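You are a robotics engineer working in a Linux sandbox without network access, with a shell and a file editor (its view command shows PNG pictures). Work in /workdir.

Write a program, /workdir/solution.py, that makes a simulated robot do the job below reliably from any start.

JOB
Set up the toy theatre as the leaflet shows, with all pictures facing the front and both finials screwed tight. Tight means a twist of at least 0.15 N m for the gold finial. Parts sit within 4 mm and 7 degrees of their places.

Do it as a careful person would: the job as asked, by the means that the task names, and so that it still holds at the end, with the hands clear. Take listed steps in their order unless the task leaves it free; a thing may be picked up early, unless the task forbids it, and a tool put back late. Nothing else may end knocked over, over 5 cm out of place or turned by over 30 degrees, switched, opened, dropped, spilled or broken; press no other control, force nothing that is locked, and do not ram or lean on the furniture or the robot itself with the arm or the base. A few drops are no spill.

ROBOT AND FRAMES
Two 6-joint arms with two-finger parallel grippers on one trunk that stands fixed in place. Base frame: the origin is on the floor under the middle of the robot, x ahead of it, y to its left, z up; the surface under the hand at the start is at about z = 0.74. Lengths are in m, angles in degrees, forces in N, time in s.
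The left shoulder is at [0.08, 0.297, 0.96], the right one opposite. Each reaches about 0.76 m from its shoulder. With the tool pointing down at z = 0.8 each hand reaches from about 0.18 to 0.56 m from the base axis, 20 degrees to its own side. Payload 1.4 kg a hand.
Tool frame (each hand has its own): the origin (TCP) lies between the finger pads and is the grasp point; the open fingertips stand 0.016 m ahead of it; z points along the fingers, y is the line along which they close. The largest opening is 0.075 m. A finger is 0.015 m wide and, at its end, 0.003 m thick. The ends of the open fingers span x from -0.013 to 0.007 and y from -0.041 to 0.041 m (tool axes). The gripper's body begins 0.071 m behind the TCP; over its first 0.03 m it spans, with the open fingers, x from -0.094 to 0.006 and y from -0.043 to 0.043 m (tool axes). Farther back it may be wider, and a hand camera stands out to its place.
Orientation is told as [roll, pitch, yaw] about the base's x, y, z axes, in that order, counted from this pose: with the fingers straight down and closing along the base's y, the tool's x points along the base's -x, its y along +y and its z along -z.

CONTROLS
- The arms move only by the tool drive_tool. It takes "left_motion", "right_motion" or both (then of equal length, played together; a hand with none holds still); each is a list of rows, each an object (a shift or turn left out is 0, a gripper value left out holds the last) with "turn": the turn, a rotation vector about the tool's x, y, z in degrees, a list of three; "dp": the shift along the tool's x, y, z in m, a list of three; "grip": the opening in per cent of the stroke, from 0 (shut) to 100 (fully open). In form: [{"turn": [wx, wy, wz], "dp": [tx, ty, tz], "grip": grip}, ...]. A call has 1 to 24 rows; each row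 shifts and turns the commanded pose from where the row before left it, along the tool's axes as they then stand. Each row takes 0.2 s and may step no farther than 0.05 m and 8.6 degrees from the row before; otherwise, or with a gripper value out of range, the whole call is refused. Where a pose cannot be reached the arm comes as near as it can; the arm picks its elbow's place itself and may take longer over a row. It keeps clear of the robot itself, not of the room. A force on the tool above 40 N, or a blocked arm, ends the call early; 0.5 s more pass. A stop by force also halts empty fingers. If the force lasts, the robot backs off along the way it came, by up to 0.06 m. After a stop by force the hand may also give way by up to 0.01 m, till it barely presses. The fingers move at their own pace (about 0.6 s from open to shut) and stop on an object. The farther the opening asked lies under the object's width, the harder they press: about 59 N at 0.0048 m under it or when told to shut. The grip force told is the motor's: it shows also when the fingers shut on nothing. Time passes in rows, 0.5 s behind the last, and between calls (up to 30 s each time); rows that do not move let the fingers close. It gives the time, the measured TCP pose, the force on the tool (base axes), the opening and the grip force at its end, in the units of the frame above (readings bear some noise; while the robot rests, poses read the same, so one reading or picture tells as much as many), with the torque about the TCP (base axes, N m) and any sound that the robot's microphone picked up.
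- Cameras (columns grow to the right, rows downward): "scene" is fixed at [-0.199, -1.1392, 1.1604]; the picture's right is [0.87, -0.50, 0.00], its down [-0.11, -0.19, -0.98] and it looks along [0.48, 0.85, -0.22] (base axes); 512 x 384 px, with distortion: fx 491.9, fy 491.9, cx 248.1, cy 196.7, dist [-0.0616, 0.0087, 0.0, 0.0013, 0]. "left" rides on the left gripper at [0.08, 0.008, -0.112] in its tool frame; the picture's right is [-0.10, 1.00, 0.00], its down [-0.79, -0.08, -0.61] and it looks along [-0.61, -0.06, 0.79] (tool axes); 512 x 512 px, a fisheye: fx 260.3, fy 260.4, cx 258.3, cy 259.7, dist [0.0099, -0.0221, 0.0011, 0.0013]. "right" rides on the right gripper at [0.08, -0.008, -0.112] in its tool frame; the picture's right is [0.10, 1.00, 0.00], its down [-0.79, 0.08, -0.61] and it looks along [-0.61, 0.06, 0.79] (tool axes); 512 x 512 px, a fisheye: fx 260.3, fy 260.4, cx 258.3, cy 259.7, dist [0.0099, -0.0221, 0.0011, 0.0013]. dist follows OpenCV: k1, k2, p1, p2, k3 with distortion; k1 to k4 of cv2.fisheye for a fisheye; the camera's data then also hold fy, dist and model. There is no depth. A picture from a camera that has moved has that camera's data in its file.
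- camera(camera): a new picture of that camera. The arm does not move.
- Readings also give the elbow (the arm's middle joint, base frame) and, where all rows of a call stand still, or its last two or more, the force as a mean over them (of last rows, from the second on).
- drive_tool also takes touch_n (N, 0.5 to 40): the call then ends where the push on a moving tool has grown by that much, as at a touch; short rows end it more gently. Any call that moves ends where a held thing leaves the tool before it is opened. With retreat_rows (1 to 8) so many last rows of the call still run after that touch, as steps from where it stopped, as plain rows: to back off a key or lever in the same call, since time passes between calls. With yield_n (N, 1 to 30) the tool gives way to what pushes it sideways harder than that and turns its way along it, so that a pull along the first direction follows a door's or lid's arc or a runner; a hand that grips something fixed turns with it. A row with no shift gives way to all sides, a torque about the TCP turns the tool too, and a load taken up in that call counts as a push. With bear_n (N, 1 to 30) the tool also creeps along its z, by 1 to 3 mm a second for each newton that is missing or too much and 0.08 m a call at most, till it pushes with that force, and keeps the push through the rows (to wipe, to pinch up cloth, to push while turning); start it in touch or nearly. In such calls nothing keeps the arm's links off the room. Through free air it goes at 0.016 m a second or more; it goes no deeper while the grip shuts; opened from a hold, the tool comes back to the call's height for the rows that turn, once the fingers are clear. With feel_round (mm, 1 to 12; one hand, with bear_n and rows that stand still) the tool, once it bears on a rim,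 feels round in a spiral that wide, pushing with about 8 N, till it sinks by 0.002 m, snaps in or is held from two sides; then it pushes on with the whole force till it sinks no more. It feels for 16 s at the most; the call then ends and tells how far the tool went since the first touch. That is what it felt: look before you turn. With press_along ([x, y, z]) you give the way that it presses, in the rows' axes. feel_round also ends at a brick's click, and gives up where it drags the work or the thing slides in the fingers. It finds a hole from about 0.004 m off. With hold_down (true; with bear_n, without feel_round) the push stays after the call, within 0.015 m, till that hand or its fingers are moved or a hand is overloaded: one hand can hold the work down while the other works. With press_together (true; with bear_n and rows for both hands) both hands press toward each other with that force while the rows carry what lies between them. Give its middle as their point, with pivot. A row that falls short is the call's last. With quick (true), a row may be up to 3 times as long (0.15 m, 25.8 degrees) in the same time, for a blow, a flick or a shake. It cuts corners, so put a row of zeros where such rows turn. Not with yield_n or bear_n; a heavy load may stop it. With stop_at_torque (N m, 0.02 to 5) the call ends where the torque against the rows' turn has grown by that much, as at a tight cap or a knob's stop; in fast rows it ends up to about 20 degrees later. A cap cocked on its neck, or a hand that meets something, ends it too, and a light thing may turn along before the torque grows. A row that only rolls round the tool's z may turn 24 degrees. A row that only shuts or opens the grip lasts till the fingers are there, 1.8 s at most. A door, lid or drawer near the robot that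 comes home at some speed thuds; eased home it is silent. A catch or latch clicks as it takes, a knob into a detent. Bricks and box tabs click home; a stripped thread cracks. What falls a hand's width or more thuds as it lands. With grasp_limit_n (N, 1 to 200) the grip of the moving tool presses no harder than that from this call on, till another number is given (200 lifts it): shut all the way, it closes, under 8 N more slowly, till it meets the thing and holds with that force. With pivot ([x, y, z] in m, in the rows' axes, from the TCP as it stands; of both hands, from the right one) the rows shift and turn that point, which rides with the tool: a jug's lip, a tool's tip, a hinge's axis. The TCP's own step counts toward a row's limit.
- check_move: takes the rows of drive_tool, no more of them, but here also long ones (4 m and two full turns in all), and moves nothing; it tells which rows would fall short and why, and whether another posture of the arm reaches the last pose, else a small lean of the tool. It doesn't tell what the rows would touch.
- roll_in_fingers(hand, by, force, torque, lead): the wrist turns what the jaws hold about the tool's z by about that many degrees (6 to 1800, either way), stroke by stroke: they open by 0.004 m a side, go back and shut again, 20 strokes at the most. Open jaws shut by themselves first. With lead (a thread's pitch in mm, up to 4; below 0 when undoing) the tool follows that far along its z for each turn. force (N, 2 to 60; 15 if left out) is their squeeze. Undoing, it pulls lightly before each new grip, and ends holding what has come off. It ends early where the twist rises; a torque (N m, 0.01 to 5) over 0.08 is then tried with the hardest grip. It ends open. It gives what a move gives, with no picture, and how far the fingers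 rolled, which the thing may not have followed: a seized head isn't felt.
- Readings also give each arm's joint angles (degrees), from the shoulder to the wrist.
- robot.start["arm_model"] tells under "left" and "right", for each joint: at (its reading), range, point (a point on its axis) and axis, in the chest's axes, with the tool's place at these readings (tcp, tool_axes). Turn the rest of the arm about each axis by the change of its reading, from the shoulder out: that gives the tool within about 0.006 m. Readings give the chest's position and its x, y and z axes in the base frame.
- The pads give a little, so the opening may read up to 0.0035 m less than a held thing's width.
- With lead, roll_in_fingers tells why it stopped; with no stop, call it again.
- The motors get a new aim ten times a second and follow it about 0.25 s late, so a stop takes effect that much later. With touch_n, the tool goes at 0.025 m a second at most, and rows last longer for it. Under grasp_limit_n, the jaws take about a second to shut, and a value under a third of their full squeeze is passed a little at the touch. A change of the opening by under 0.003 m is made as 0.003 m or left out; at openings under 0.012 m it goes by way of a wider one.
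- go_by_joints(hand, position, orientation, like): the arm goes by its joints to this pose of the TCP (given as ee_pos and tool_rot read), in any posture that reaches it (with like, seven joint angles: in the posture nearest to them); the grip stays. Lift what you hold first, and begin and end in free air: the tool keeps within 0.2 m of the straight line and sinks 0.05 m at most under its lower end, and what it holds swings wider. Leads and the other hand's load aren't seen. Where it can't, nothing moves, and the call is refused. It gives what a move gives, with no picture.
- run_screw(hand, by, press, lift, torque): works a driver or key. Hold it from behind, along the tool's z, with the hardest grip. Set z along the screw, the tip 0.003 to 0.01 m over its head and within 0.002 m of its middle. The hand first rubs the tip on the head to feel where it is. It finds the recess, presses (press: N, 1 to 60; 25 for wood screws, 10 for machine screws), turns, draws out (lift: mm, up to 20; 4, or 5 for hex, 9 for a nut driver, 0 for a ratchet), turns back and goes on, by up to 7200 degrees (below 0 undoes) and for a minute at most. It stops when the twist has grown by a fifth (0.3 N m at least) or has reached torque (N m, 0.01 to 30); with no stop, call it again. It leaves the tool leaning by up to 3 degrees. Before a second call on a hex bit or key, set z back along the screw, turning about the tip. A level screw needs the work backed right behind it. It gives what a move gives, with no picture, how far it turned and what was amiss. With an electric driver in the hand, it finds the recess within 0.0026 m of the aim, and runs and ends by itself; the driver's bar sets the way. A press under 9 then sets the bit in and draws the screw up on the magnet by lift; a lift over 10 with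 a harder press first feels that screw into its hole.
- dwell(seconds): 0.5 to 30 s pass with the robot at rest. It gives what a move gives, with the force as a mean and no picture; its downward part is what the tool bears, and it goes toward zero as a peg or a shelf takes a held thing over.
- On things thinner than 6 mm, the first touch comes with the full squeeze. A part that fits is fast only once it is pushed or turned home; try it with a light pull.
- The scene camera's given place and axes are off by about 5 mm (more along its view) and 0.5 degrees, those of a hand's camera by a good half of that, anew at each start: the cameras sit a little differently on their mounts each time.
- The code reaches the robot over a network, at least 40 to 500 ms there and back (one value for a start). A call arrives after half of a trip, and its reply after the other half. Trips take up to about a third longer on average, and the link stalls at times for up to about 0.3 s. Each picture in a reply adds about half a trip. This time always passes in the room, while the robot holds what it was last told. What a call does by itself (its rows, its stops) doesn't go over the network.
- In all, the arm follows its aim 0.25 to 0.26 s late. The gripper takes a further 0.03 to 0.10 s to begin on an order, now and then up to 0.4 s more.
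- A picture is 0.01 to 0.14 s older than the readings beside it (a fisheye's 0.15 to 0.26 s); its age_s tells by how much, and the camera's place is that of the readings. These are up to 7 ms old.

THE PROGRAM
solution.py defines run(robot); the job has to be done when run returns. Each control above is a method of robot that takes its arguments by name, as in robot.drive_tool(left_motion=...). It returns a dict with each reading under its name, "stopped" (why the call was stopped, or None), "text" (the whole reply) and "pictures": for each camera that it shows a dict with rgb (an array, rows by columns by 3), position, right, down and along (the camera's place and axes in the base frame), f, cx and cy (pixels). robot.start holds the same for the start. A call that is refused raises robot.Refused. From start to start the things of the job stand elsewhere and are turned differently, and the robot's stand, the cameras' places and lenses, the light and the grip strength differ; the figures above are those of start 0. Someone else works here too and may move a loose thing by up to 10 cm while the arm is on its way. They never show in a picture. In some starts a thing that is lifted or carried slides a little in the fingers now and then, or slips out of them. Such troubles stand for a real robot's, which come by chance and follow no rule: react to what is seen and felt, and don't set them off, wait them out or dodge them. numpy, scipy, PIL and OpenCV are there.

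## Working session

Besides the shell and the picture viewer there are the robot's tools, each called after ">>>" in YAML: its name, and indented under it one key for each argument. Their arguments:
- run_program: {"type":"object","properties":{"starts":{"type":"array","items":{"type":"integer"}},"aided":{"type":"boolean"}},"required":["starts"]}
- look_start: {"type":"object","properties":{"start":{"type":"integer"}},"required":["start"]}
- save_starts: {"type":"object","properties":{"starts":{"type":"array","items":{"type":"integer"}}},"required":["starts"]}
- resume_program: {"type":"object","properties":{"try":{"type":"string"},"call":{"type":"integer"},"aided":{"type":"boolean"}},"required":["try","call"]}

Start 0 reads:
time: 0.0
left_ee_pos: [0.2994, 0.2586, 0.9659]
left_tool_rot: [0.1, -0.3, 0.0]
left_wrist_force: [0.2, 0.7, 0.0]
left_ft_torque: [0.01, -0.03, 0.03]
left_width: 0.075
left_grip_force: 0.0
left_joint angles: [8.4, 3.0, 0.0, 104.7, 72.0, 90.2, 8.4]
left_elbow: [0.0929, 0.295, 1.224]
right_ee_pos: [0.2959, -0.4084, 0.9976]
right_tool_rot: [-0.5, 0.0, -0.1]
right_wrist_force: [-0.5, -0.1, -0.5]
right_ft_torque: [-0.01, 0.02, -0.04]
right_width: 0.075
right_grip_force: 0.1
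right_joint angles: [-20.9, 6.0, 0.0, 94.3, 79.5, 90.5, -20.8]
right_elbow: [0.104, -0.3172, 1.2228]
chest position: [-0.0001, -0.0, 0.96]
chest axes: [[1.0, 0.0, 0.0], [0.0, 1.0, 0.0], [0.0, 0.0, 1.0]]
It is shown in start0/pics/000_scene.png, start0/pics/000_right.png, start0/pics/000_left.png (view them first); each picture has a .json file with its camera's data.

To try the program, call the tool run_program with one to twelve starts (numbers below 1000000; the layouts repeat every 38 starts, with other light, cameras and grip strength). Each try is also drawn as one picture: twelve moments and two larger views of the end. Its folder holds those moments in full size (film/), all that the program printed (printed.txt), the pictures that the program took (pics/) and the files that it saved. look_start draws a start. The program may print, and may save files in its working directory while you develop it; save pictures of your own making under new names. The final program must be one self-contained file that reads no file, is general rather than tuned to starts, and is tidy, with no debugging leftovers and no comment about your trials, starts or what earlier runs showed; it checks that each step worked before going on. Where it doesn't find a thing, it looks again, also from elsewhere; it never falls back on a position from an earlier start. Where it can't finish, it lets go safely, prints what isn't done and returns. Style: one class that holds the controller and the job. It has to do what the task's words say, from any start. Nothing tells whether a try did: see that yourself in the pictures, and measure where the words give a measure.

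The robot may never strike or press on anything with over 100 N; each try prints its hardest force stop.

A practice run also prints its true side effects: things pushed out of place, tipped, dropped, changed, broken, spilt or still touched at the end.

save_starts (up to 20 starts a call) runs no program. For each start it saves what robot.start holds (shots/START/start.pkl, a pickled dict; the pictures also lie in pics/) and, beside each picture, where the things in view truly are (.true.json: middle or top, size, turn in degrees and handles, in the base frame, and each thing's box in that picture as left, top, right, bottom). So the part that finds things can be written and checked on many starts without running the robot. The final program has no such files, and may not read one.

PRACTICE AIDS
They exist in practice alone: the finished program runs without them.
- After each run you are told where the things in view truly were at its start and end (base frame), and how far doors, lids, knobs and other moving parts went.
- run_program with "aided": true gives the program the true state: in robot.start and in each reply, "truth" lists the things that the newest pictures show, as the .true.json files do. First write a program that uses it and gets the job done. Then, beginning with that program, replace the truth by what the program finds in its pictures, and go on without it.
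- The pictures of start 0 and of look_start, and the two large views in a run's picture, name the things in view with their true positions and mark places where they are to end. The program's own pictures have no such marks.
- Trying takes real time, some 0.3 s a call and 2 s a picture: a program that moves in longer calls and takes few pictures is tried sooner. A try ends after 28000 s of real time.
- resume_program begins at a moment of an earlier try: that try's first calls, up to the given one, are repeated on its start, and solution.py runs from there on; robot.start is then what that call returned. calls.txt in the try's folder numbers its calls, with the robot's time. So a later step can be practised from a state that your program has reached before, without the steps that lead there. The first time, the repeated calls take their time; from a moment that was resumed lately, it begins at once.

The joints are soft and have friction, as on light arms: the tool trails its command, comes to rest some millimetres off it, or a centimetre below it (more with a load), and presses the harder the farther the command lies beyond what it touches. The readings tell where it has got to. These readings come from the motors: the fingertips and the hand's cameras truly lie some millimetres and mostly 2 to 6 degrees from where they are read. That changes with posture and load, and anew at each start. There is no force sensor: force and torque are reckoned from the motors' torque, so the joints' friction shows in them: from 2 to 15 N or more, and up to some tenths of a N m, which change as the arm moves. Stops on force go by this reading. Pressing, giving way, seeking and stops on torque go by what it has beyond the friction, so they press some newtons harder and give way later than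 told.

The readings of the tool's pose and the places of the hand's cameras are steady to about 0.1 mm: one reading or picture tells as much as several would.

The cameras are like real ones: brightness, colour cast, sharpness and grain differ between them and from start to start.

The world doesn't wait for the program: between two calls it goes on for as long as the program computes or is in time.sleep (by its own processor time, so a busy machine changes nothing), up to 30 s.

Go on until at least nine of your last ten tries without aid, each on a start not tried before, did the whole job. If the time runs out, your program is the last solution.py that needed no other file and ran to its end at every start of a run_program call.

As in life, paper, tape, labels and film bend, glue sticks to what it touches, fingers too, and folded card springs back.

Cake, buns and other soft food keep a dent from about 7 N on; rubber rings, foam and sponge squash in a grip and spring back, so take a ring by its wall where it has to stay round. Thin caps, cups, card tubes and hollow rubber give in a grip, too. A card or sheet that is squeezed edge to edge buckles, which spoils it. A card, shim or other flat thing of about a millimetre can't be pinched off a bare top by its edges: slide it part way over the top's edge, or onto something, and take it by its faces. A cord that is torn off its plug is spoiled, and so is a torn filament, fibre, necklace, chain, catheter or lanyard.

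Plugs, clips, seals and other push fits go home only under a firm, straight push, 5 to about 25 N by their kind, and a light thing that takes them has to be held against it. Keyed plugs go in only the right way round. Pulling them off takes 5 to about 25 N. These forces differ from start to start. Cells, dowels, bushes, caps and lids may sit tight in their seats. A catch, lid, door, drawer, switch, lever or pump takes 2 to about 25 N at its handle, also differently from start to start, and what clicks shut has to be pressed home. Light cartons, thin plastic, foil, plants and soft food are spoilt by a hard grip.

```bash
cd /workdir; ls -laR . | head -50; for f in start0/pics/*.json; do echo $f; cat $f; echo; done; nproc; free -g; python3 -V; pip list 2>/dev/null
```

```text
.:
total 16
drwxr-xr-x  4 agent agent 4096 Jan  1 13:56 .
drwxr-xr-x 22 root  root  4096 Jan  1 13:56 ..
drwxr-xr-x  2 agent agent 4096 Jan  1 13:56 pics
drwxr-xr-x  3 agent agent 4096 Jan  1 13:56 start0

./pics:
total 8
drwxr-xr-x 2 agent agent 4096 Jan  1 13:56 .
drwxr-xr-x 4 agent agent 4096 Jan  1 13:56 ..

./start0:
total 12
drwxr-xr-x 3 agent agent 4096 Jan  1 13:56 .
drwxr-xr-x 4 agent agent 4096 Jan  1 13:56 ..
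drwxr-xr-x 2 agent agent 4096 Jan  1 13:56 pics

./start0/pics:
total 1184
drwxr-xr-x 2 agent agent   4096 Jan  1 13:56 .
drwxr-xr-x 3 agent agent   4096 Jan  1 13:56 ..
-rw-r--r-- 1 agent agent    275 Jan  1  1970 000_left.json
-rw-r--r-- 1 agent agent 420754 Jan  1  1970 000_left.png
-rw-r--r-- 1 agent agent    275 Jan  1  1970 000_right.json
-rw-r--r-- 1 agent agent 423030 Jan  1  1970 000_right.png
-rw-r--r-- 1 agent agent    269 Jan  1  1970 000_scene.json
-rw-r--r-- 1 agent agent 341897 Jan  1  1970 000_scene.png
start0/pics/000_left.json
{"position": [0.2192, 0.2666, 1.0775], "right": [0.0971, 0.9952, 0.0018], "down": [0.7837, -0.0776, 0.6162], "along": [0.6135, -0.0584, -0.7876], "f": 260.3, "cx": 258.3, "cy": 259.7, "fy": 260.4, "dist": [0.0099, -0.0221, 0.0011, 0.0013], "model": "fisheye", "age_s": 0.208}
start0/pics/000_right.json
{"position": [0.2151, -0.4152, 1.1087], "right": [-0.0957, 0.9954, -0.0103], "down": [0.7869, 0.082, 0.6116], "along": [0.6096, 0.0504, -0.7911], "f": 260.3, "cx": 258.3, "cy": 259.7, "fy": 260.4, "dist": [0.0099, -0.0221, 0.0011, 0.0013], "model": "fisheye", "age_s": 0.224}
start0/pics/000_scene.json
{"position": [-0.199, -1.1392, 1.1604], "right": [0.8677, -0.4971, 0.0], "down": [-0.1088, -0.19, -0.9757], "along": [0.485, 0.8466, -0.219], "f": 491.9, "cx": 248.1, "cy": 196.7, "fy": 491.9, "dist": [-0.0616, 0.0087, 0.0, 0.0013, 0], "model": "radial", "age_s": 0.03}
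2
               total        used        free      shared  buff/cache   available
Mem:               3           0           3           0           0           3
Swap:              0           0           0
Python 3.13.15
```

View /workdir/start0/pics/000_scene.png

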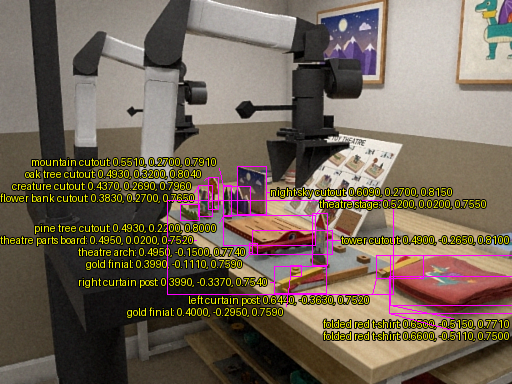

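View /workdir/start0/pics/000_right.png

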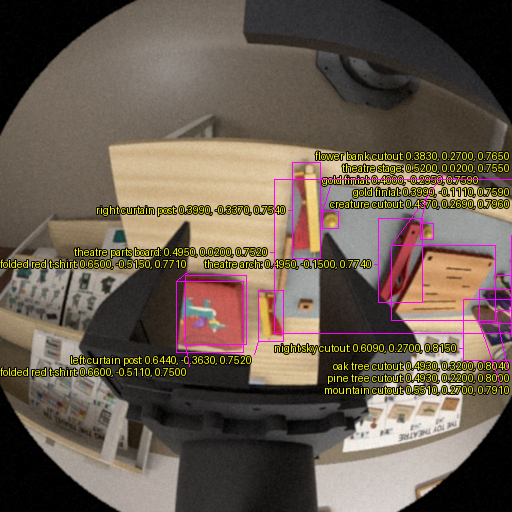

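View /workdir/start0/pics/000_left.png

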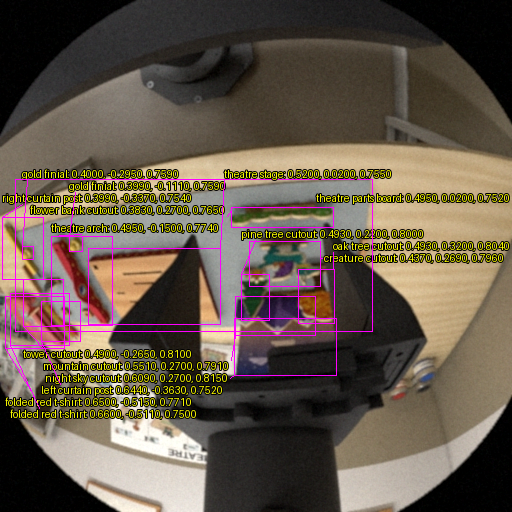

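>>> save_starts:
  starts: [0,1,2,3,4,5,6,7,8,9,10,11,12,13,14,15,16,17,18,19]

```text
shots/0: start.pkl, pics/000_scene.true.json, pics/000_right.true.json, pics/000_left.true.json
shots/1: start.pkl, pics/000_scene.true.json, pics/000_right.true.json, pics/000_left.true.json
shots/2: start.pkl, pics/000_scene.true.json, pics/000_right.true.json, pics/000_left.true.json
shots/3: start.pkl, pics/000_scene.true.json, pics/000_right.true.json, pics/000_left.true.json
shots/4: start.pkl, pics/000_scene.true.json, pics/000_right.true.json, pics/000_left.true.json
shots/5: start.pkl, pics/000_scene.true.json, pics/000_right.true.json, pics/000_left.true.json
shots/6: start.pkl, pics/000_scene.true.json, pics/000_right.true.json, pics/000_left.true.json
shots/7: start.pkl, pics/000_scene.true.json, pics/000_right.true.json, pics/000_left.true.json
shots/8: start.pkl, pics/000_scene.true.json, pics/000_right.true.json, pics/000_left.true.json
shots/9: start.pkl, pics/000_scene.true.json, pics/000_right.true.json, pics/000_left.true.json
shots/10: start.pkl, pics/000_scene.true.json, pics/000_right.true.json, pics/000_left.true.json
shots/11: start.pkl, pics/000_scene.true.json, pics/000_right.true.json, pics/000_left.true.json
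shots/12: start.pkl, pics/000_scene.true.json, pics/000_right.true.json, pics/000_left.true.json
shots/13: start.pkl, pics/000_scene.true.json, pics/000_right.true.json, pics/000_left.true.json
shots/14: start.pkl, pics/000_scene.true.json, pics/000_right.true.json, pics/000_left.true.json
shots/15: start.pkl, pics/000_scene.true.json, pics/000_right.true.json, pics/000_left.true.json
shots/16: start.pkl, pics/000_scene.true.json, pics/000_right.true.json, pics/000_left.true.json
shots/17: start.pkl, pics/000_scene.true.json, pics/000_right.true.json, pics/000_left.true.json
shots/18: start.pkl, pics/000_scene.true.json, pics/000_right.true.json, pics/000_left.true.json
shots/19: start.pkl, pics/000_scene.true.json, pics/000_right.true.json, pics/000_left.true.json
```

>>> look_start:
  start: 1

```text
time: 0.0
left_ee_pos: [0.3504, 0.237, 0.966]
left_tool_rot: [-0.5, -0.3, 0.0]
left_wrist_force: [1.3, 0.3, -0.1]
left_ft_torque: [0.02, 0.01, 0.01]
left_width: 0.075
left_grip_force: 0.1
left_joint angles: [10.5, 14.6, 0.0, 91.1, 73.9, 89.6, 10.4]
left_elbow: [0.145, 0.2839, 1.215]
right_ee_pos: [0.2718, -0.0263, 0.9653]
right_tool_rot: [-0.1, -0.2, 0.3]
right_wrist_force: [-0.4, -0.1, 0.5]
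right_ft_torque: [0.0, 0.02, 0.05]
right_width: 0.075
right_grip_force: 0.0
right_joint angles: [47.0, 22.8, 0.0, 80.4, 76.7, 90.2, 46.8]
right_elbow: [0.1431, -0.2099, 1.2031]
chest position: [0.0002, 0.0001, 0.9601]
chest axes: [[1.0, 0.0004, 0.0], [-0.0004, 1.0, 0.0], [0.0, 0.0, 1.0]]
pictures: runs/002_start1/pics/000_scene.png, runs/002_start1/pics/000_right.png, runs/002_start1/pics/000_left.png
```

```bash
cd /workdir; ls -R shots/0 runs; for f in shots/0/pics/*.true.json; do echo $f; cat $f; echo; done; python3 -c "
import pickle
s=pickle.load(open('shots/0/start.pkl','rb'))
for k,v in s.items():
    if k=='pictures':
        for c,p in v.items(): print(c,{a:(b if a!='rgb' else b.shape) for a,b in p.items()})
    else: print(k,repr(v))
"
```

```text
runs:
002_start1

runs/002_start1:
pics

runs/002_start1/pics:
000_left.json
000_left.png
000_right.json
000_right.png
000_scene.json
000_scene.png

shots/0:
pics
start.pkl

shots/0/pics:
000_left.json
000_left.png
000_left.true.json
000_right.json
000_right.png
000_right.true.json
000_scene.json
000_scene.png
000_scene.true.json
shots/0/pics/000_left.true.json
{"time_s": 0.0, "things": [{"name": "flower bank cutout", "centre": [0.383, 0.27, 0.765], "size": [0.14, 0.004, 0.037], "yaw": -90.0, "tilt": 0, "foot_top_z": [0.746, 0.783], "box": [231, 207, 333, 227]}, {"name": "creature cutout", "centre": [0.437, 0.269, 0.796], "size": [0.093, 0.004, 0.099], "yaw": -90.0, "tilt": 0, "foot_top_z": [0.746, 0.846], "box": [249, 241, 320, 286]}, {"name": "oak tree cutout", "centre": [0.493, 0.32, 0.804], "size": [0.069, 0.004, 0.115], "yaw": -90.0, "tilt": 0, "foot_top_z": [0.746, 0.861], "box": [298, 269, 334, 323]}, {"name": "pine tree cutout", "centre": [0.493, 0.22, 0.8], "size": [0.045, 0.004, 0.107], "yaw": -90.0, "tilt":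 0, "foot_top_z": [0.746, 0.853], "box": [241, 274, 269, 320]}, {"name": "tower cutout", "centre": [0.49, -0.265, 0.81], "size": [0.054, 0.004, 0.127], "yaw": -90.0, "tilt": 0, "foot_top_z": [0.746, 0.873], "box": [23, 279, 63, 326]}, {"name": "mountain cutout", "centre": [0.551, 0.27, 0.791], "size": [0.18, 0.004, 0.09], "yaw": -90.0, "tilt": 0, "foot_top_z": [0.746, 0.836], "box": [235, 296, 315, 335]}, {"name": "night sky cutout", "centre": [0.609, 0.27, 0.815], "size": [0.184, 0.004, 0.138], "yaw": -90.0, "tilt": 0, "foot_top_z": [0.746, 0.884], "box": [234, 318, 336, 375]}, {"name": "left curtain post", "centre": [0.644, -0.363, 0.752], "size": [0.042, 0.016, 0.165], "yaw": 99.0, "tilt": 90, "foot_top_z": [0.74, 0.765], "box": [41, 301, 80, 341]}, {"name": "right curtain post", "centre": [0.399, -0.337, 0.754], "size": [0.042, 0.016, 0.165], "yaw": 103.0, "tilt": 90, "foot_top_z": [0.746, 0.762], "box": [2, 217, 43, 279]}, {"name": "theatre arch", "centre": [0.495, -0.15, 0.774], "size": [0.228, 0.024, 0.049], "yaw": -180.0, "tilt": 0, "foot_top_z": [0.75, 0.799], "box": [51, 236, 112, 325]}, {"name": "gold finial", "centre": [0.399, -0.111, 0.759], "size": [0.024, 0.024, 0.026], "yaw": -3.0, "tilt": 0, "foot_top_z": [0.746, 0.772], "box": [69, 236, 82, 251]}, {"name": "gold finial", "centre": [0.4, -0.295, 0.759], "size": [0.024, 0.024, 0.026], "yaw": -90.0, "tilt": 0, "foot_top_z": [0.746, 0.772], "box": [22, 246, 33, 259]}, {"name": "theatre parts board", "centre": [0.495, 0.02, 0.752], "size": [0.76, 0.3, 0.024], "yaw": -90.0, "tilt": 0, "foot_top_z": [0.74, 0.764], "box": [15, 179, 372, 331]}, {"name": "theatre stage", "centre": [0.52, 0.02, 0.755], "size": [0.228, 0.168, 0.018], "yaw": -90.0, "tilt": 0, "foot_top_z": [0.746, 0.764], "box": [88, 248, 220, 324]},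 {"name": "folded red t-shirt", "centre": [0.65, -0.515, 0.771], "size": [0.189, 0.229, 0.021], "yaw": -89.0, "tilt": 0, "foot_top_z": [0.761, 0.782], "box": [5, 296, 64, 348]}, {"name": "folded red t-shirt", "centre": [0.66, -0.511, 0.75], "size": [0.189, 0.229, 0.021], "yaw": -91.0, "tilt": 0, "foot_top_z": [0.738, 0.762], "box": [10, 293, 69, 345]}]}
shots/0/pics/000_right.true.json
{"time_s": 0.0, "things": [{"name": "flower bank cutout", "centre": [0.383, 0.27, 0.765], "size": [0.14, 0.004, 0.037], "yaw": -90.0, "tilt": 0, "foot_top_z": [0.746, 0.783], "box": [516, 241, 542, 254]}, {"name": "creature cutout", "centre": [0.437, 0.269, 0.796], "size": [0.093, 0.004, 0.099], "yaw": -90.0, "tilt": 0, "foot_top_z": [0.746, 0.846], "box": [511, 260, 541, 289]}, {"name": "oak tree cutout", "centre": [0.493, 0.32, 0.804], "size": [0.069, 0.004, 0.115], "yaw": -90.0, "tilt": 0, "foot_top_z": [0.746, 0.861], "box": [511, 276, 539, 312]}, {"name": "pine tree cutout", "centre": [0.493, 0.22, 0.8], "size": [0.045, 0.004, 0.107], "yaw": -90.0, "tilt": 0, "foot_top_z": [0.746, 0.853], "box": [495, 275, 521, 310]}, {"name": "tower cutout", "centre": [0.49, -0.265, 0.81], "size": [0.054, 0.004, 0.127], "yaw": -90.0, "tilt": 0, "foot_top_z": [0.746, 0.873]}, {"name": "mountain cutout", "centre": [0.551, 0.27, 0.791], "size": [0.18, 0.004, 0.09], "yaw": -90.0, "tilt": 0, "foot_top_z": [0.746, 0.836], "box": [479, 289, 521, 323]}, {"name": "night sky cutout", "centre": [0.609, 0.27, 0.815], "size": [0.184, 0.004, 0.138], "yaw": -90.0, "tilt": 0, "foot_top_z": [0.746, 0.884], "box": [463, 299, 527, 360]}, {"name": "left curtain post", "centre": [0.644, -0.363, 0.752], "size": [0.042, 0.016, 0.165], "yaw": 99.0, "tilt": 90, "foot_top_z": [0.74, 0.765], "box": [258, 290, 283, 341]}, {"name":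 "right curtain post", "centre": [0.399, -0.337, 0.754], "size": [0.042, 0.016, 0.165], "yaw": 103.0, "tilt": 90, "foot_top_z": [0.746, 0.762], "box": [292, 162, 320, 258]}, {"name": "theatre arch", "centre": [0.495, -0.15, 0.774], "size": [0.228, 0.024, 0.049], "yaw": -180.0, "tilt": 0, "foot_top_z": [0.75, 0.799], "box": [378, 218, 422, 302]}, {"name": "gold finial", "centre": [0.399, -0.111, 0.759], "size": [0.024, 0.024, 0.026], "yaw": -3.0, "tilt": 0, "foot_top_z": [0.746, 0.772], "box": [420, 223, 433, 239]}, {"name": "gold finial", "centre": [0.4, -0.295, 0.759], "size": [0.024, 0.024, 0.026], "yaw": -90.0, "tilt": 0, "foot_top_z": [0.746, 0.772], "box": [322, 211, 338, 228]}, {"name": "theatre parts board", "centre": [0.495, 0.02, 0.752], "size": [0.76, 0.3, 0.024], "yaw": -90.0, "tilt": 0, "foot_top_z": [0.74, 0.764], "box": [274, 179, 547, 333]}, {"name": "theatre stage", "centre": [0.52, 0.02, 0.755], "size": [0.228, 0.168, 0.018], "yaw": -90.0, "tilt": 0, "foot_top_z": [0.746, 0.764], "box": [391, 245, 495, 320]}, {"name": "folded red t-shirt", "centre": [0.65, -0.515, 0.771], "size": [0.189, 0.229, 0.021], "yaw": -89.0, "tilt": 0, "foot_top_z": [0.761, 0.782], "box": [176, 281, 243, 352]}, {"name": "folded red t-shirt", "centre": [0.66, -0.511, 0.75], "size": [0.189, 0.229, 0.021], "yaw": -91.0, "tilt": 0, "foot_top_z": [0.738, 0.762], "box": [185, 275, 246, 344]}]}
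shots/0/pics/000_scene.true.json
{"time_s": 0.0, "things": [{"name": "flower bank cutout", "centre": [0.383, 0.27, 0.765], "size": [0.14, 0.004, 0.037], "yaw": -90.0, "tilt": 0, "foot_top_z": [0.746, 0.783], "box": [180, 204, 199, 220]}, {"name": "creature cutout", "centre": [0.437, 0.269, 0.796], "size": [0.093, 0.004, 0.099], "yaw": -90.0, "tilt": 0, "foot_top_z": [0.746, 0.846], "box": [198, 185, 212, 216]}, {"name": "oak tree cutout", "centre": [0.493, 0.32, 0.804], "size": [0.069, 0.004, 0.115], "yaw": -90.0, "tilt": 0, "foot_top_z": [0.746, 0.861], "box": [208, 177, 218, 209]}, {"name": "pine tree cutout", "centre": [0.493, 0.22, 0.8], "size": [0.045, 0.004, 0.107], "yaw": -90.0, "tilt": 0, "foot_top_z": [0.746, 0.853], "box": [223, 185, 231, 216]}, {"name": "tower cutout", "centre": [0.49, -0.265, 0.81], "size": [0.054, 0.004, 0.127], "yaw": -90.0, "tilt": 0, "foot_top_z": [0.746, 0.873], "box": [312, 213, 327, 265]}, {"name": "mountain cutout", "centre": [0.551, 0.27, 0.791], "size": [0.18, 0.004, 0.09], "yaw": -90.0, "tilt": 0, "foot_top_z": [0.746, 0.836], "box": [223, 186, 250, 215]}, {"name": "night sky cutout", "centre": [0.609, 0.27, 0.815], "size": [0.184, 0.004, 0.138], "yaw": -90.0, "tilt": 0, "foot_top_z": [0.746, 0.884], "box": [237, 166, 266, 214]}, {"name": "left curtain post", "centre": [0.644, -0.363, 0.752], "size": [0.042, 0.016, 0.165], "yaw": 99.0, "tilt": 90, "foot_top_z": [0.74, 0.765], "box": [376, 255, 423, 278]}, {"name": "right curtain post", "centre": [0.399, -0.337, 0.754], "size": [0.042, 0.016, 0.165], "yaw": 103.0, "tilt": 90, "foot_top_z": [0.746, 0.762], "box": [274, 266, 326, 293]}, {"name": "theatre arch", "centre": [0.495, -0.15, 0.774], "size": [0.228, 0.024, 0.049], "yaw": -180.0, "tilt": 0, "foot_top_z": [0.75, 0.799], "box":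 [252, 230, 332, 254]}, {"name": "gold finial", "centre": [0.399, -0.111, 0.759], "size": [0.024, 0.024, 0.026], "yaw": -3.0, "tilt": 0, "foot_top_z": [0.746, 0.772], "box": [249, 243, 257, 254]}, {"name": "gold finial", "centre": [0.4, -0.295, 0.759], "size": [0.024, 0.024, 0.026], "yaw": -90.0, "tilt": 0, "foot_top_z": [0.746, 0.772], "box": [290, 265, 301, 276]}, {"name": "theatre parts board", "centre": [0.495, 0.02, 0.752], "size": [0.76, 0.3, 0.024], "yaw": -90.0, "tilt": 0, "foot_top_z": [0.74, 0.764], "box": [167, 200, 393, 294]}, {"name": "theatre stage", "centre": [0.52, 0.02, 0.755], "size": [0.228, 0.168, 0.018], "yaw": -90.0, "tilt": 0, "foot_top_z": [0.746, 0.764], "box": [223, 215, 315, 245]}, {"name": "folded red t-shirt", "centre": [0.65, -0.515, 0.771], "size": [0.189, 0.229, 0.021], "yaw": -89.0, "tilt": 0, "foot_top_z": [0.761, 0.782], "box": [390, 255, 516, 305]}, {"name": "folded red t-shirt", "centre": [0.66, -0.511, 0.75], "size": [0.189, 0.229, 0.021], "yaw": -91.0, "tilt": 0, "foot_top_z": [0.738, 0.762], "box": [389, 276, 516, 313]}]}
stopped None
text 'time: 0.0\nleft_ee_pos: [0.2994, 0.2586, 0.9659]\nleft_tool_rot: [0.1, -0.3, 0.0]\nleft_wrist_force: [0.2, 0.7, 0.0]\nleft_ft_torque: [0.01, -0.03, 0.03]\nleft_width: 0.075\nleft_grip_force: 0.0\nleft_joint angles: [8.4, 3.0, 0.0, 104.7, 72.0, 90.2, 8.4]\nleft_elbow: [0.0929, 0.295, 1.224]\nright_ee_pos: [0.2959, -0.4084, 0.9976]\nright_tool_rot: [-0.5, 0.0, -0.1]\nright_wrist_force: [-0.5, -0.1, -0.5]\nright_ft_torque: [-0.01, 0.02, -0.04]\nright_width: 0.075\nright_grip_force: 0.1\nright_joint angles: [-20.9, 6.0, 0.0, 94.3, 79.5, 90.5, -20.8]\nright_elbow: [0.104, -0.3172, 1.2228]\nchest position: [-0.0001, -0.0, 0.96]\nchest axes: [[1.0, 0.0, 0.0], [0.0, 1.0, 0.0], [0.0, 0.0, 1.0]]'
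time 0.0
left_ee_pos [0.2994, 0.2586, 0.9659]
left_tool_rot [0.1, -0.3, 0.0]
left_wrist_force [0.2, 0.7, 0.0]
left_ft_torque [0.01, -0.03, 0.03]
left_width 0.075
left_grip_force 0.0
left_joint angles [8.4, 3.0, 0.0, 104.7, 72.0, 90.2, 8.4]
left_elbow [0.0929, 0.295, 1.224]
right_ee_pos [0.2959, -0.4084, 0.9976]
right_tool_rot [-0.5, 0.0, -0.1]
right_wrist_force [-0.5, -0.1, -0.5]
right_ft_torque [-0.01, 0.02, -0.04]
right_width 0.075
right_grip_force 0.1
right_joint angles [-20.9, 6.0, 0.0, 94.3, 79.5, 90.5, -20.8]
right_elbow [0.104, -0.3172, 1.2228]
chest position [-0.0001, -0.0, 0.96]
chest axes [[1.0, 0.0, 0.0], [0.0, 1.0, 0.0], [0.0, 0.0, 1.0]]
scene {'position': array([-0.199 , -1.1392,  1.1604]), 'right': array([ 0.8677, -0.4971,  0.    ]), 'down': array([-0.1088, -0.19  , -0.9757]), 'along': array([ 0.485 ,  0.8466, -0.219 ]), 'f': 491.9, 'cx': 248.1, 'cy': 196.7, 'fy': 491.9, 'dist': array([-0.0616,  0.0087,  0.    ,  0.0013,  0.    ]), 'model': 'radial', 'age_s': 0.03, 'rgb': (384, 512, 3)}
right {'position': array([ 0.2151, -0.4152,  1.1087]), 'right': array([-0.0957,  0.9954, -0.0103]), 'down': array([0.7869, 0.082 , 0.6116]), 'along': array([ 0.6096,  0.0504, -0.7911]), 'f': 260.3, 'cx': 258.3, 'cy': 259.7, 'fy': 260.4, 'dist': array([ 0.0099, -0.0221,  0.0011,  0.0013]), 'model': 'fisheye', 'age_s': 0.224, 'rgb': (512, 512, 3)}
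left {'position': array([0.2192, 0.2666, 1.0775]), 'right': array([0.0971, 0.9952, 0.0018]), 'down': array([ 0.7837, -0.0776,  0.6162]), 'along': array([ 0.6135, -0.0584, -0.7876]), 'f': 260.3, 'cx': 258.3, 'cy': 259.7, 'fy': 260.4, 'dist': array([ 0.0099, -0.0221,  0.0011,  0.0013]), 'model': 'fisheye', 'age_s': 0.208, 'rgb': (512, 512, 3)}
arm_model {'left': {'at': [8.43, 3.0, 0.0, 104.73, 72.01, 90.16, 8.43], 'range': [[-148.0, 173.0], [-88.0, 118.0], [0.0, 0.0], [2.0, 175.0], [-88.0, 88.0], [2.0, 178.0], [-118.0, 118.0]], 'point': [[0.06, 0.3, -0.0409], [0.0798, 0.297, 0.0], [0.0798, 0.297, 0.0], [0.0934, 0.295, 0.2636], [0.3424, 0.2581, 0.2462], [0.3818, 0.2523, 0.1724], [0.3429, 0.2582, 0.1369]], 'axis': [[0.0, 0.0, -1.0], [0.1466, 0.9892, 0.0], [0.0, 0.0, 0.0], [0.1466, 0.9892, 0.0], [0.1466, 0.9892, 0.0], [0.9892, -0.1466, 0.0045], [-0.0049, -0.0021, 1.0]], 'slides': [False, False, False, False, False, False, False], 'tcp': [0.2995, 0.2585, 0.0057], 'tool_axes': [[-1.0, 0.0, -0.0049], [0.0, 1.0, 0.0021], [0.0049, 0.0021, -1.0]]}, 'right': {'at': [-20.89, 6.0, 0.0, 94.31, 79.53, 90.51, -20.77], 'range': [[-148.0, 173.0], [-88.0, 118.0], [0.0, 0.0], [2.0, 175.0], [-88.0, 88.0], [2.0, 178.0], [-118.0, 118.0]], 'point': [[0.06, -0.3, -0.0409], [0.0787, -0.3071, 0.0], [0.0787, -0.3071, 0.0], [0.1045, -0.3169, 0.2626], [0.3397, -0.4067, 0.2778], [0.3768, -0.4209, 0.2039], [0.3399, -0.4071, 0.1685]], 'axis': [[0.0, 0.0, 1.0], [0.3566, 0.9343, 0.0], [0.0, 0.0, 0.0], [0.3566, 0.9343, 0.0], [0.3566, 0.9343, 0.0], [-0.9343, 0.3566, -0.0028], [-0.0005, -0.0093, -1.0]], 'slides': [False, False, False, False, False, False, False], 'tcp': [0.2958, -0.4083, 0.0375], 'tool_axes': [[-1.0, 0.0021, 0.0005], [0.0021, 1.0, -0.0093], [-0.0005, -0.0093, -1.0]]}}
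```

View /workdir/runs/002_start1/pics/000_scene.png

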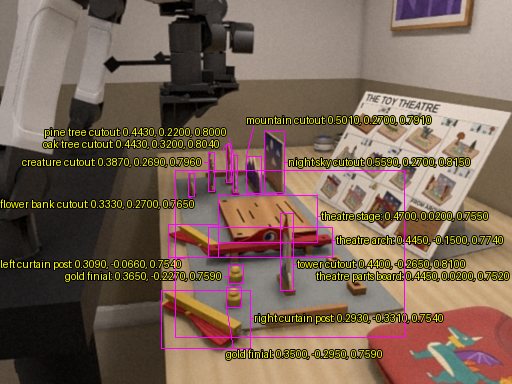

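View /workdir/runs/002_start1/pics/000_right.png

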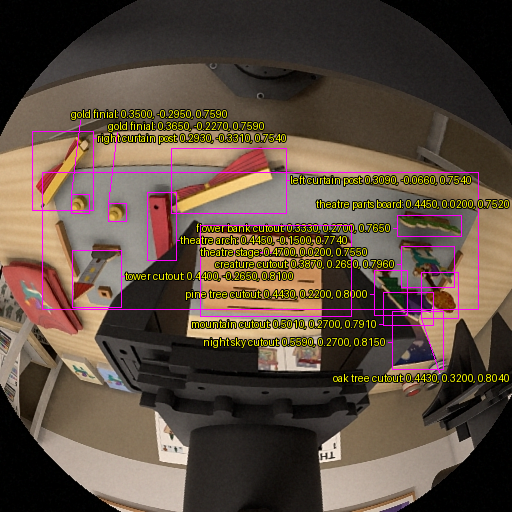

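```bash
cd /workdir; mkdir -p tmp; cat > tmp/mont.py <<'EOF'
import cv2, numpy as np, sys
def mont(files, out, cols, scale=1):
    ims=[cv2.imread(f) for f in files]
    h=max(i.shape[0] for i in ims); w=max(i.shape[1] for i in ims)
    rows=(len(ims)+cols-1)//cols
    M=np.zeros((rows*h,cols*w,3),np.uint8)
    for k,i in enumerate(ims):
        M[(k//cols)*h:(k//cols)*h+i.shape[0],(k%cols)*w:(k%cols)*w+i.shape[1]]=i
    if scale!=1: M=cv2.resize(M,None,fx=scale,fy=scale,interpolation=cv2.INTER_CUBIC)
    cv2.imwrite(out,M)
if __name__=='__main__':
    mont(sys.argv[4:],sys.argv[1],int(sys.argv[2]),float(sys.argv[3]))
EOF
python3 tmp/mont.py tmp/a.png 4 1 shots/{0,1,2,3,4,5,6,7,8,9,10,11}/pics/000_scene.png
python3 - <<'EOF'
import json,glob
for s in range(20):
    T={}
    for c in ['scene','left','right']:
        for t in json.load(open(f'shots/{s}/pics/000_{c}.true.json'))['things']:
            T[(t['name'],tuple(t['centre']))]=t
    print('== start',s)
    for k,t in T.items():
        if 'cutout' in t['name'] and s>3: continue
        print('  ',t['name'],t['centre'],t['yaw'],t['tilt'],t['foot_top_z'])
EOF
```

```text
== start 0
   flower bank cutout [0.383, 0.27, 0.765] -90.0 0 [0.746, 0.783]
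   creature cutout [0.437, 0.269, 0.796] -90.0 0 [0.746, 0.846]
   oak tree cutout [0.493, 0.32, 0.804] -90.0 0 [0.746, 0.861]
   pine tree cutout [0.493, 0.22, 0.8] -90.0 0 [0.746, 0.853]
   tower cutout [0.49, -0.265, 0.81] -90.0 0 [0.746, 0.873]
   mountain cutout [0.551, 0.27, 0.791] -90.0 0 [0.746, 0.836]
   night sky cutout [0.609, 0.27, 0.815] -90.0 0 [0.746, 0.884]
   left curtain post [0.644, -0.363, 0.752] 99.0 90 [0.74, 0.765]
   right curtain post [0.399, -0.337, 0.754] 103.0 90 [0.746, 0.762]
   theatre arch [0.495, -0.15, 0.774] -180.0 0 [0.75, 0.799]
   gold finial [0.399, -0.111, 0.759] -3.0 0 [0.746, 0.772]
   gold finial [0.4, -0.295, 0.759] -90.0 0 [0.746, 0.772]
   theatre parts board [0.495, 0.02, 0.752] -90.0 0 [0.74, 0.764]
   theatre stage [0.52, 0.02, 0.755] -90.0 0 [0.746, 0.764]
   folded red t-shirt [0.65, -0.515, 0.771] -89.0 0 [0.761, 0.782]
   folded red t-shirt [0.66, -0.511, 0.75] -91.0 0 [0.738, 0.762]
== start 1
   flower bank cutout [0.333, 0.27, 0.765] -90.0 0 [0.746, 0.783]
   creature cutout [0.387, 0.269, 0.796] -90.0 0 [0.746, 0.846]
   oak tree cutout [0.443, 0.32, 0.804] -90.0 0 [0.746, 0.861]
   pine tree cutout [0.443, 0.22, 0.8] -90.0 0 [0.746, 0.853]
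   tower cutout [0.44, -0.265, 0.81] -90.0 0 [0.746, 0.873]
   mountain cutout [0.501, 0.27, 0.791] -90.0 0 [0.746, 0.836]
   night sky cutout [0.559, 0.27, 0.815] -90.0 0 [0.746, 0.884]
   left curtain post [0.309, -0.066, 0.754] -154.0 90 [0.746, 0.762]
   right curtain post [0.293, -0.331, 0.754] 38.0 90 [0.746, 0.762]
   theatre arch [0.445, -0.15, 0.774] -180.0 0 [0.75, 0.799]
   gold finial [0.365, -0.227, 0.759] -169.0 0 [0.746, 0.772]
   gold finial [0.35, -0.295, 0.759] -90.0 0 [0.746, 0.772]
   theatre parts board [0.445, 0.02, 0.752] -90.0 0 [0.74, 0.764]
   theatre stage [0.47, 0.02, 0.755] -90.0 0 [0.746, 0.764]
== start 2
   flower bank cutout [0.383, 0.27, 0.765] -90.0 0 [0.746, 0.783]
   creature cutout [0.437, 0.269, 0.796] -90.0 0 [0.746, 0.846]
   oak tree cutout [0.493, 0.32, 0.804] -90.0 0 [0.746, 0.861]
   pine tree cutout [0.493, 0.22, 0.8] -90.0 0 [0.746, 0.853]
   tower cutout [0.49, -0.265, 0.81] -90.0 0 [0.746, 0.873]
   mountain cutout [0.551, 0.27, 0.791] -90.0 0 [0.746, 0.836]
   night sky cutout [0.609, 0.27, 0.815] -90.0 0 [0.746, 0.884]
   left curtain post [0.392, -0.086, 0.754] -130.0 90 [0.746, 0.762]
   right curtain post [0.566, -0.336, 0.754] 61.0 90 [0.746, 0.762]
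   theatre arch [0.495, -0.15, 0.774] -180.0 0 [0.75, 0.799]
   gold finial [0.4, -0.215, 0.759] -90.0 0 [0.746, 0.772]
   gold finial [0.4, -0.295, 0.759] -90.0 0 [0.746, 0.772]
   theatre parts board [0.495, 0.02, 0.752] -90.0 0 [0.74, 0.764]
   theatre stage [0.52, 0.02, 0.755] -90.0 0 [0.746, 0.764]
   folded red t-shirt [0.65, -0.515, 0.771] -89.0 0 [0.761, 0.782]
   folded red t-shirt [0.66, -0.511, 0.75] -91.0 0 [0.738, 0.762]
== start 3
   flower bank cutout [0.333, 0.22, 0.765] -90.0 0 [0.746, 0.783]
   creature cutout [0.387, 0.219, 0.796] -90.0 0 [0.746, 0.846]
   oak tree cutout [0.443, 0.27, 0.804] -90.0 0 [0.746, 0.861]
   pine tree cutout [0.443, 0.17, 0.8] -90.0 0 [0.746, 0.853]
   tower cutout [0.44, -0.315, 0.81] -90.0 0 [0.746, 0.873]
   mountain cutout [0.501, 0.22, 0.791] -90.0 0 [0.746, 0.836]
   night sky cutout [0.559, 0.22, 0.815] -90.0 0 [0.746, 0.884]
   left curtain post [0.321, -0.074, 0.754] 0.0 90 [0.746, 0.762]
   right curtain post [0.347, -0.44, 0.752] -134.0 87 [0.739, 0.764]
   theatre arch [0.445, -0.2, 0.774] -180.0 0 [0.75, 0.799]
   gold finial [0.35, -0.265, 0.759] -90.0 0 [0.746, 0.772]
   gold finial [0.35, -0.345, 0.759] -90.0 0 [0.746, 0.772]
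   theatre parts board [0.445, -0.03, 0.752] -90.0 0 [0.74, 0.764]
   theatre stage [0.47, -0.03, 0.755] -90.0 0 [0.746, 0.764]
   folded red t-shirt [0.6, -0.564, 0.771] -89.0 0 [0.761, 0.782]
   folded red t-shirt [0.61, -0.56, 0.75] -91.0 0 [0.738, 0.762]
== start 4
   left curtain post [0.647, -0.421, 0.756] 174.0 90 [0.74, 0.771]
   right curtain post [0.615, -0.34, 0.754] -66.0 90 [0.746, 0.762]
   theatre arch [0.336, -0.073, 0.76] 74.0 40 [0.729, 0.791]
   gold finial [0.373, -0.261, 0.759] 109.0 0 [0.746, 0.772]
   gold finial [0.387, -0.377, 0.759] -18.0 0 [0.746, 0.772]
   theatre parts board [0.495, -0.08, 0.752] -90.0 0 [0.74, 0.764]
   theatre stage [0.52, -0.08, 0.755] -90.0 0 [0.746, 0.764]
== start 5
   left curtain post [0.653, -0.393, 0.752] -160.0 87 [0.739, 0.766]
   right curtain post [0.487, -0.5, 0.761] -67.0 90 [0.74, 0.782]
   theatre arch [0.344, -0.204, 0.76] -92.0 21 [0.733, 0.787]
   gold finial [0.4, -0.315, 0.759] -90.0 0 [0.746, 0.772]
   gold finial [0.4, -0.395, 0.759] -90.0 0 [0.746, 0.772]
== start 6
   left curtain post [0.58, -0.165, 0.754] -2.0 90 [0.746, 0.762]
   right curtain post [0.371, -0.488, 0.754] 100.0 90 [0.746, 0.762]
   theatre arch [0.445, -0.3, 0.774] 180.0 0 [0.75, 0.799]
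   gold finial [0.35, -0.365, 0.759] -90.0 0 [0.746, 0.772]
   gold finial [0.35, -0.445, 0.759] -90.0 0 [0.746, 0.772]
   theatre parts board [0.445, -0.13, 0.752] -90.0 0 [0.74, 0.764]
   theatre stage [0.47, -0.13, 0.755] -90.0 0 [0.746, 0.764]
   folded red t-shirt [0.6, -0.665, 0.771] -89.0 0 [0.761, 0.782]
== start 7
   left curtain post [0.445, -0.223, 0.829] -91.0 0 [0.746, 0.911]
   right curtain post [0.42, -0.23, 0.778] 73.0 81 [0.744, 0.812]
   theatre arch [0.345, -0.15, 0.774] -180.0 0 [0.75, 0.799]
   gold finial [0.267, -0.209, 0.759] 176.0 0 [0.746, 0.772]
   gold finial [0.252, -0.262, 0.759] 26.0 0 [0.746, 0.772]
   theatre stage [0.37, 0.02, 0.755] -90.0 0 [0.746, 0.764]
   theatre parts board [0.345, 0.02, 0.752] -90.0 0 [0.74, 0.764]
   theatre leaflet [0.643, -0.064, 0.873] -93.0 0 [0.74, 1.005]
== start 8
   left curtain post [0.545, -0.323, 0.829] -90.0 0 [0.746, 0.911]
   right curtain post [0.391, -0.354, 0.754] -2.0 90 [0.746, 0.762]
   theatre arch [0.445, -0.25, 0.774] -180.0 0 [0.75, 0.799]
   gold finial [0.35, -0.315, 0.759] -90.0 0 [0.746, 0.772]
   gold finial [0.339, -0.41, 0.759] 102.0 0 [0.746, 0.772]
   theatre parts board [0.445, -0.08, 0.752] -90.0 0 [0.74, 0.764]
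   theatre stage [0.47, -0.08, 0.755] -90.0 0 [0.746, 0.764]
== start 9
   left curtain post [0.544, -0.223, 0.829] -93.0 0 [0.746, 0.911]
   right curtain post [0.52, -0.271, 0.754] 120.0 90 [0.746, 0.762]
   theatre arch [0.445, -0.15, 0.774] -180.0 0 [0.75, 0.799]
   gold finial [0.35, -0.215, 0.759] -90.0 0 [0.746, 0.772]
   gold finial [0.35, -0.295, 0.759] -90.0 0 [0.746, 0.772]
   theatre parts board [0.445, 0.02, 0.752] -90.0 0 [0.74, 0.764]
   theatre stage [0.47, 0.02, 0.755] -90.0 0 [0.746, 0.764]
   folded red t-shirt [0.6, -0.514, 0.771] -89.0 0 [0.761, 0.782]
   folded red t-shirt [0.61, -0.51, 0.75] -91.0 0 [0.738, 0.762]
== start 10
   left curtain post [0.545, -0.223, 0.829] -90.0 0 [0.746, 0.911]
   right curtain post [0.335, -0.352, 0.756] -110.0 87 [0.739, 0.772]
   theatre arch [0.301, -0.037, 0.761] 72.0 35 [0.735, 0.788]
   gold finial [0.35, -0.215, 0.759] -90.0 0 [0.746, 0.772]
   gold finial [0.342, -0.274, 0.759] 83.0 0 [0.746, 0.772]
   theatre parts board [0.445, 0.02, 0.752] -90.0 0 [0.74, 0.764]
   theatre stage [0.47, 0.02, 0.755] -90.0 0 [0.746, 0.764]
== start 11
   left curtain post [0.581, -0.238, 0.748] 170.0 90 [0.74, 0.756]
   right curtain post [0.485, -0.389, 0.754] 85.0 90 [0.746, 0.762]
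   theatre arch [0.395, -0.2, 0.774] -180.0 0 [0.75, 0.799]
   gold finial [0.318, -0.24, 0.759] 111.0 0 [0.746, 0.772]
   gold finial [0.328, -0.3, 0.759] 93.0 0 [0.746, 0.772]
   theatre parts board [0.395, -0.03, 0.752] -90.0 0 [0.74, 0.764]
   theatre stage [0.42, -0.03, 0.755] -90.0 0 [0.746, 0.764]
   folded red t-shirt [0.55, -0.564, 0.771] -89.0 0 [0.761, 0.782]
   folded red t-shirt [0.56, -0.56, 0.75] -91.0 0 [0.738, 0.762]
== start 12
   left curtain post [0.595, -0.223, 0.829] -90.0 0 [0.746, 0.911]
   right curtain post [0.5, -0.341, 0.767] 103.0 95 [0.744, 0.789]
   theatre arch [0.495, -0.15, 0.774] -180.0 0 [0.75, 0.799]
   gold finial [0.4, -0.215, 0.759] -90.0 0 [0.746, 0.772]
   gold finial [0.4, -0.295, 0.759] -90.0 0 [0.746, 0.772]
   folded red t-shirt [0.65, -0.514, 0.771] -89.0 0 [0.761, 0.782]
   folded red t-shirt [0.66, -0.51, 0.75] -91.0 0 [0.738, 0.762]
== start 13
   left curtain post [0.647, -0.285, 0.754] 42.0 90 [0.746, 0.762]
   right curtain post [0.349, -0.301, 0.754] -12.0 90 [0.746, 0.762]
   theatre arch [0.495, -0.15, 0.774] 180.0 0 [0.75, 0.799]
   gold finial [0.394, -0.202, 0.759] -100.0 0 [0.746, 0.772]
   gold finial [0.4, -0.295, 0.759] -90.0 0 [0.746, 0.772]
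   theatre parts board [0.495, 0.02, 0.752] -90.0 0 [0.74, 0.764]
   theatre stage [0.52, 0.02, 0.755] -90.0 0 [0.746, 0.764]
   folded red t-shirt [0.65, -0.515, 0.771] -89.0 0 [0.761, 0.782]
   folded red t-shirt [0.66, -0.511, 0.75] -91.0 0 [0.738, 0.762]
== start 14
   left curtain post [0.545, -0.273, 0.829] -90.0 0 [0.746, 0.911]
   right curtain post [0.304, -0.313, 0.754] 57.0 90 [0.746, 0.762]
   theatre arch [0.445, -0.2, 0.774] 180.0 0 [0.75, 0.799]
   gold finial [0.365, -0.271, 0.759] -69.0 0 [0.746, 0.772]
   gold finial [0.374, -0.315, 0.759] 101.0 0 [0.746, 0.772]
   theatre parts board [0.445, -0.03, 0.752] -90.0 0 [0.74, 0.764]
   theatre stage [0.47, -0.03, 0.755] -90.0 0 [0.746, 0.764]
== start 15
   left curtain post [0.303, -0.153, 0.754] -61.0 90 [0.746, 0.762]
   right curtain post [0.466, -0.402, 0.77] -138.0 90 [0.762, 0.778]
   theatre arch [0.445, -0.2, 0.774] 180.0 0 [0.75, 0.799]
   gold finial [0.35, -0.265, 0.759] -90.0 0 [0.746, 0.772]
   gold finial [0.364, -0.343, 0.759] -176.0 0 [0.746, 0.772]
   theatre parts board [0.445, -0.03, 0.752] -90.0 0 [0.74, 0.764]
   theatre stage [0.47, -0.03, 0.755] -90.0 0 [0.746, 0.764]
== start 16
   left curtain post [0.353, 0.001, 0.754] 133.0 90 [0.746, 0.762]
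   right curtain post [0.562, -0.289, 0.754] 82.0 90 [0.746, 0.762]
   theatre arch [0.495, -0.1, 0.774] 180.0 0 [0.75, 0.799]
   gold finial [0.436, -0.147, 0.759] -150.0 0 [0.746, 0.772]
   gold finial [0.418, -0.222, 0.759] -65.0 0 [0.746, 0.772]
   theatre parts board [0.495, 0.07, 0.752] -90.0 0 [0.74, 0.764]
   theatre stage [0.52, 0.07, 0.755] -90.0 0 [0.746, 0.764]
   folded red t-shirt [0.65, -0.465, 0.771] -89.0 0 [0.761, 0.782]
   folded red t-shirt [0.66, -0.461, 0.75] -91.0 0 [0.738, 0.762]
== start 17
   left curtain post [0.311, -0.172, 0.754] 137.0 90 [0.746, 0.762]
   right curtain post [0.655, -0.436, 0.751] -96.0 93 [0.739, 0.763]
   theatre arch [0.445, -0.25, 0.774] -180.0 0 [0.75, 0.799]
   gold finial [0.35, -0.315, 0.759] -90.0 0 [0.746, 0.772]
   gold finial [0.341, -0.404, 0.759] -122.0 0 [0.746, 0.772]
   theatre parts board [0.445, -0.08, 0.752] -90.0 0 [0.74, 0.764]
   theatre stage [0.47, -0.08, 0.755] -90.0 0 [0.746, 0.764]
== start 18
   left curtain post [0.595, -0.173, 0.829] -90.0 0 [0.746, 0.911]
   right curtain post [0.631, -0.264, 0.754] 152.0 90 [0.746, 0.762]
   theatre arch [0.495, -0.1, 0.774] 180.0 0 [0.75, 0.799]
   gold finial [0.4, -0.165, 0.759] -90.0 0 [0.746, 0.772]
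   gold finial [0.403, -0.232, 0.759] 11.0 0 [0.746, 0.772]
   theatre parts board [0.495, 0.07, 0.752] -90.0 0 [0.74, 0.764]
   theatre stage [0.52, 0.07, 0.755] -90.0 0 [0.746, 0.764]
== start 19
   left curtain post [0.616, -0.501, 0.759] 69.0 82 [0.732, 0.786]
   right curtain post [0.572, -0.359, 0.757] -14.0 84 [0.728, 0.786]
   theatre arch [0.495, -0.25, 0.774] -180.0 0 [0.75, 0.799]
   gold finial [0.381, -0.301, 0.759] 82.0 0 [0.746, 0.772]
   gold finial [0.367, -0.39, 0.759] -119.0 0 [0.746, 0.772]
   theatre parts board [0.495, -0.08, 0.752] -90.0 0 [0.74, 0.764]
   theatre stage [0.52, -0.08, 0.755] -90.0 0 [0.746, 0.764]
```

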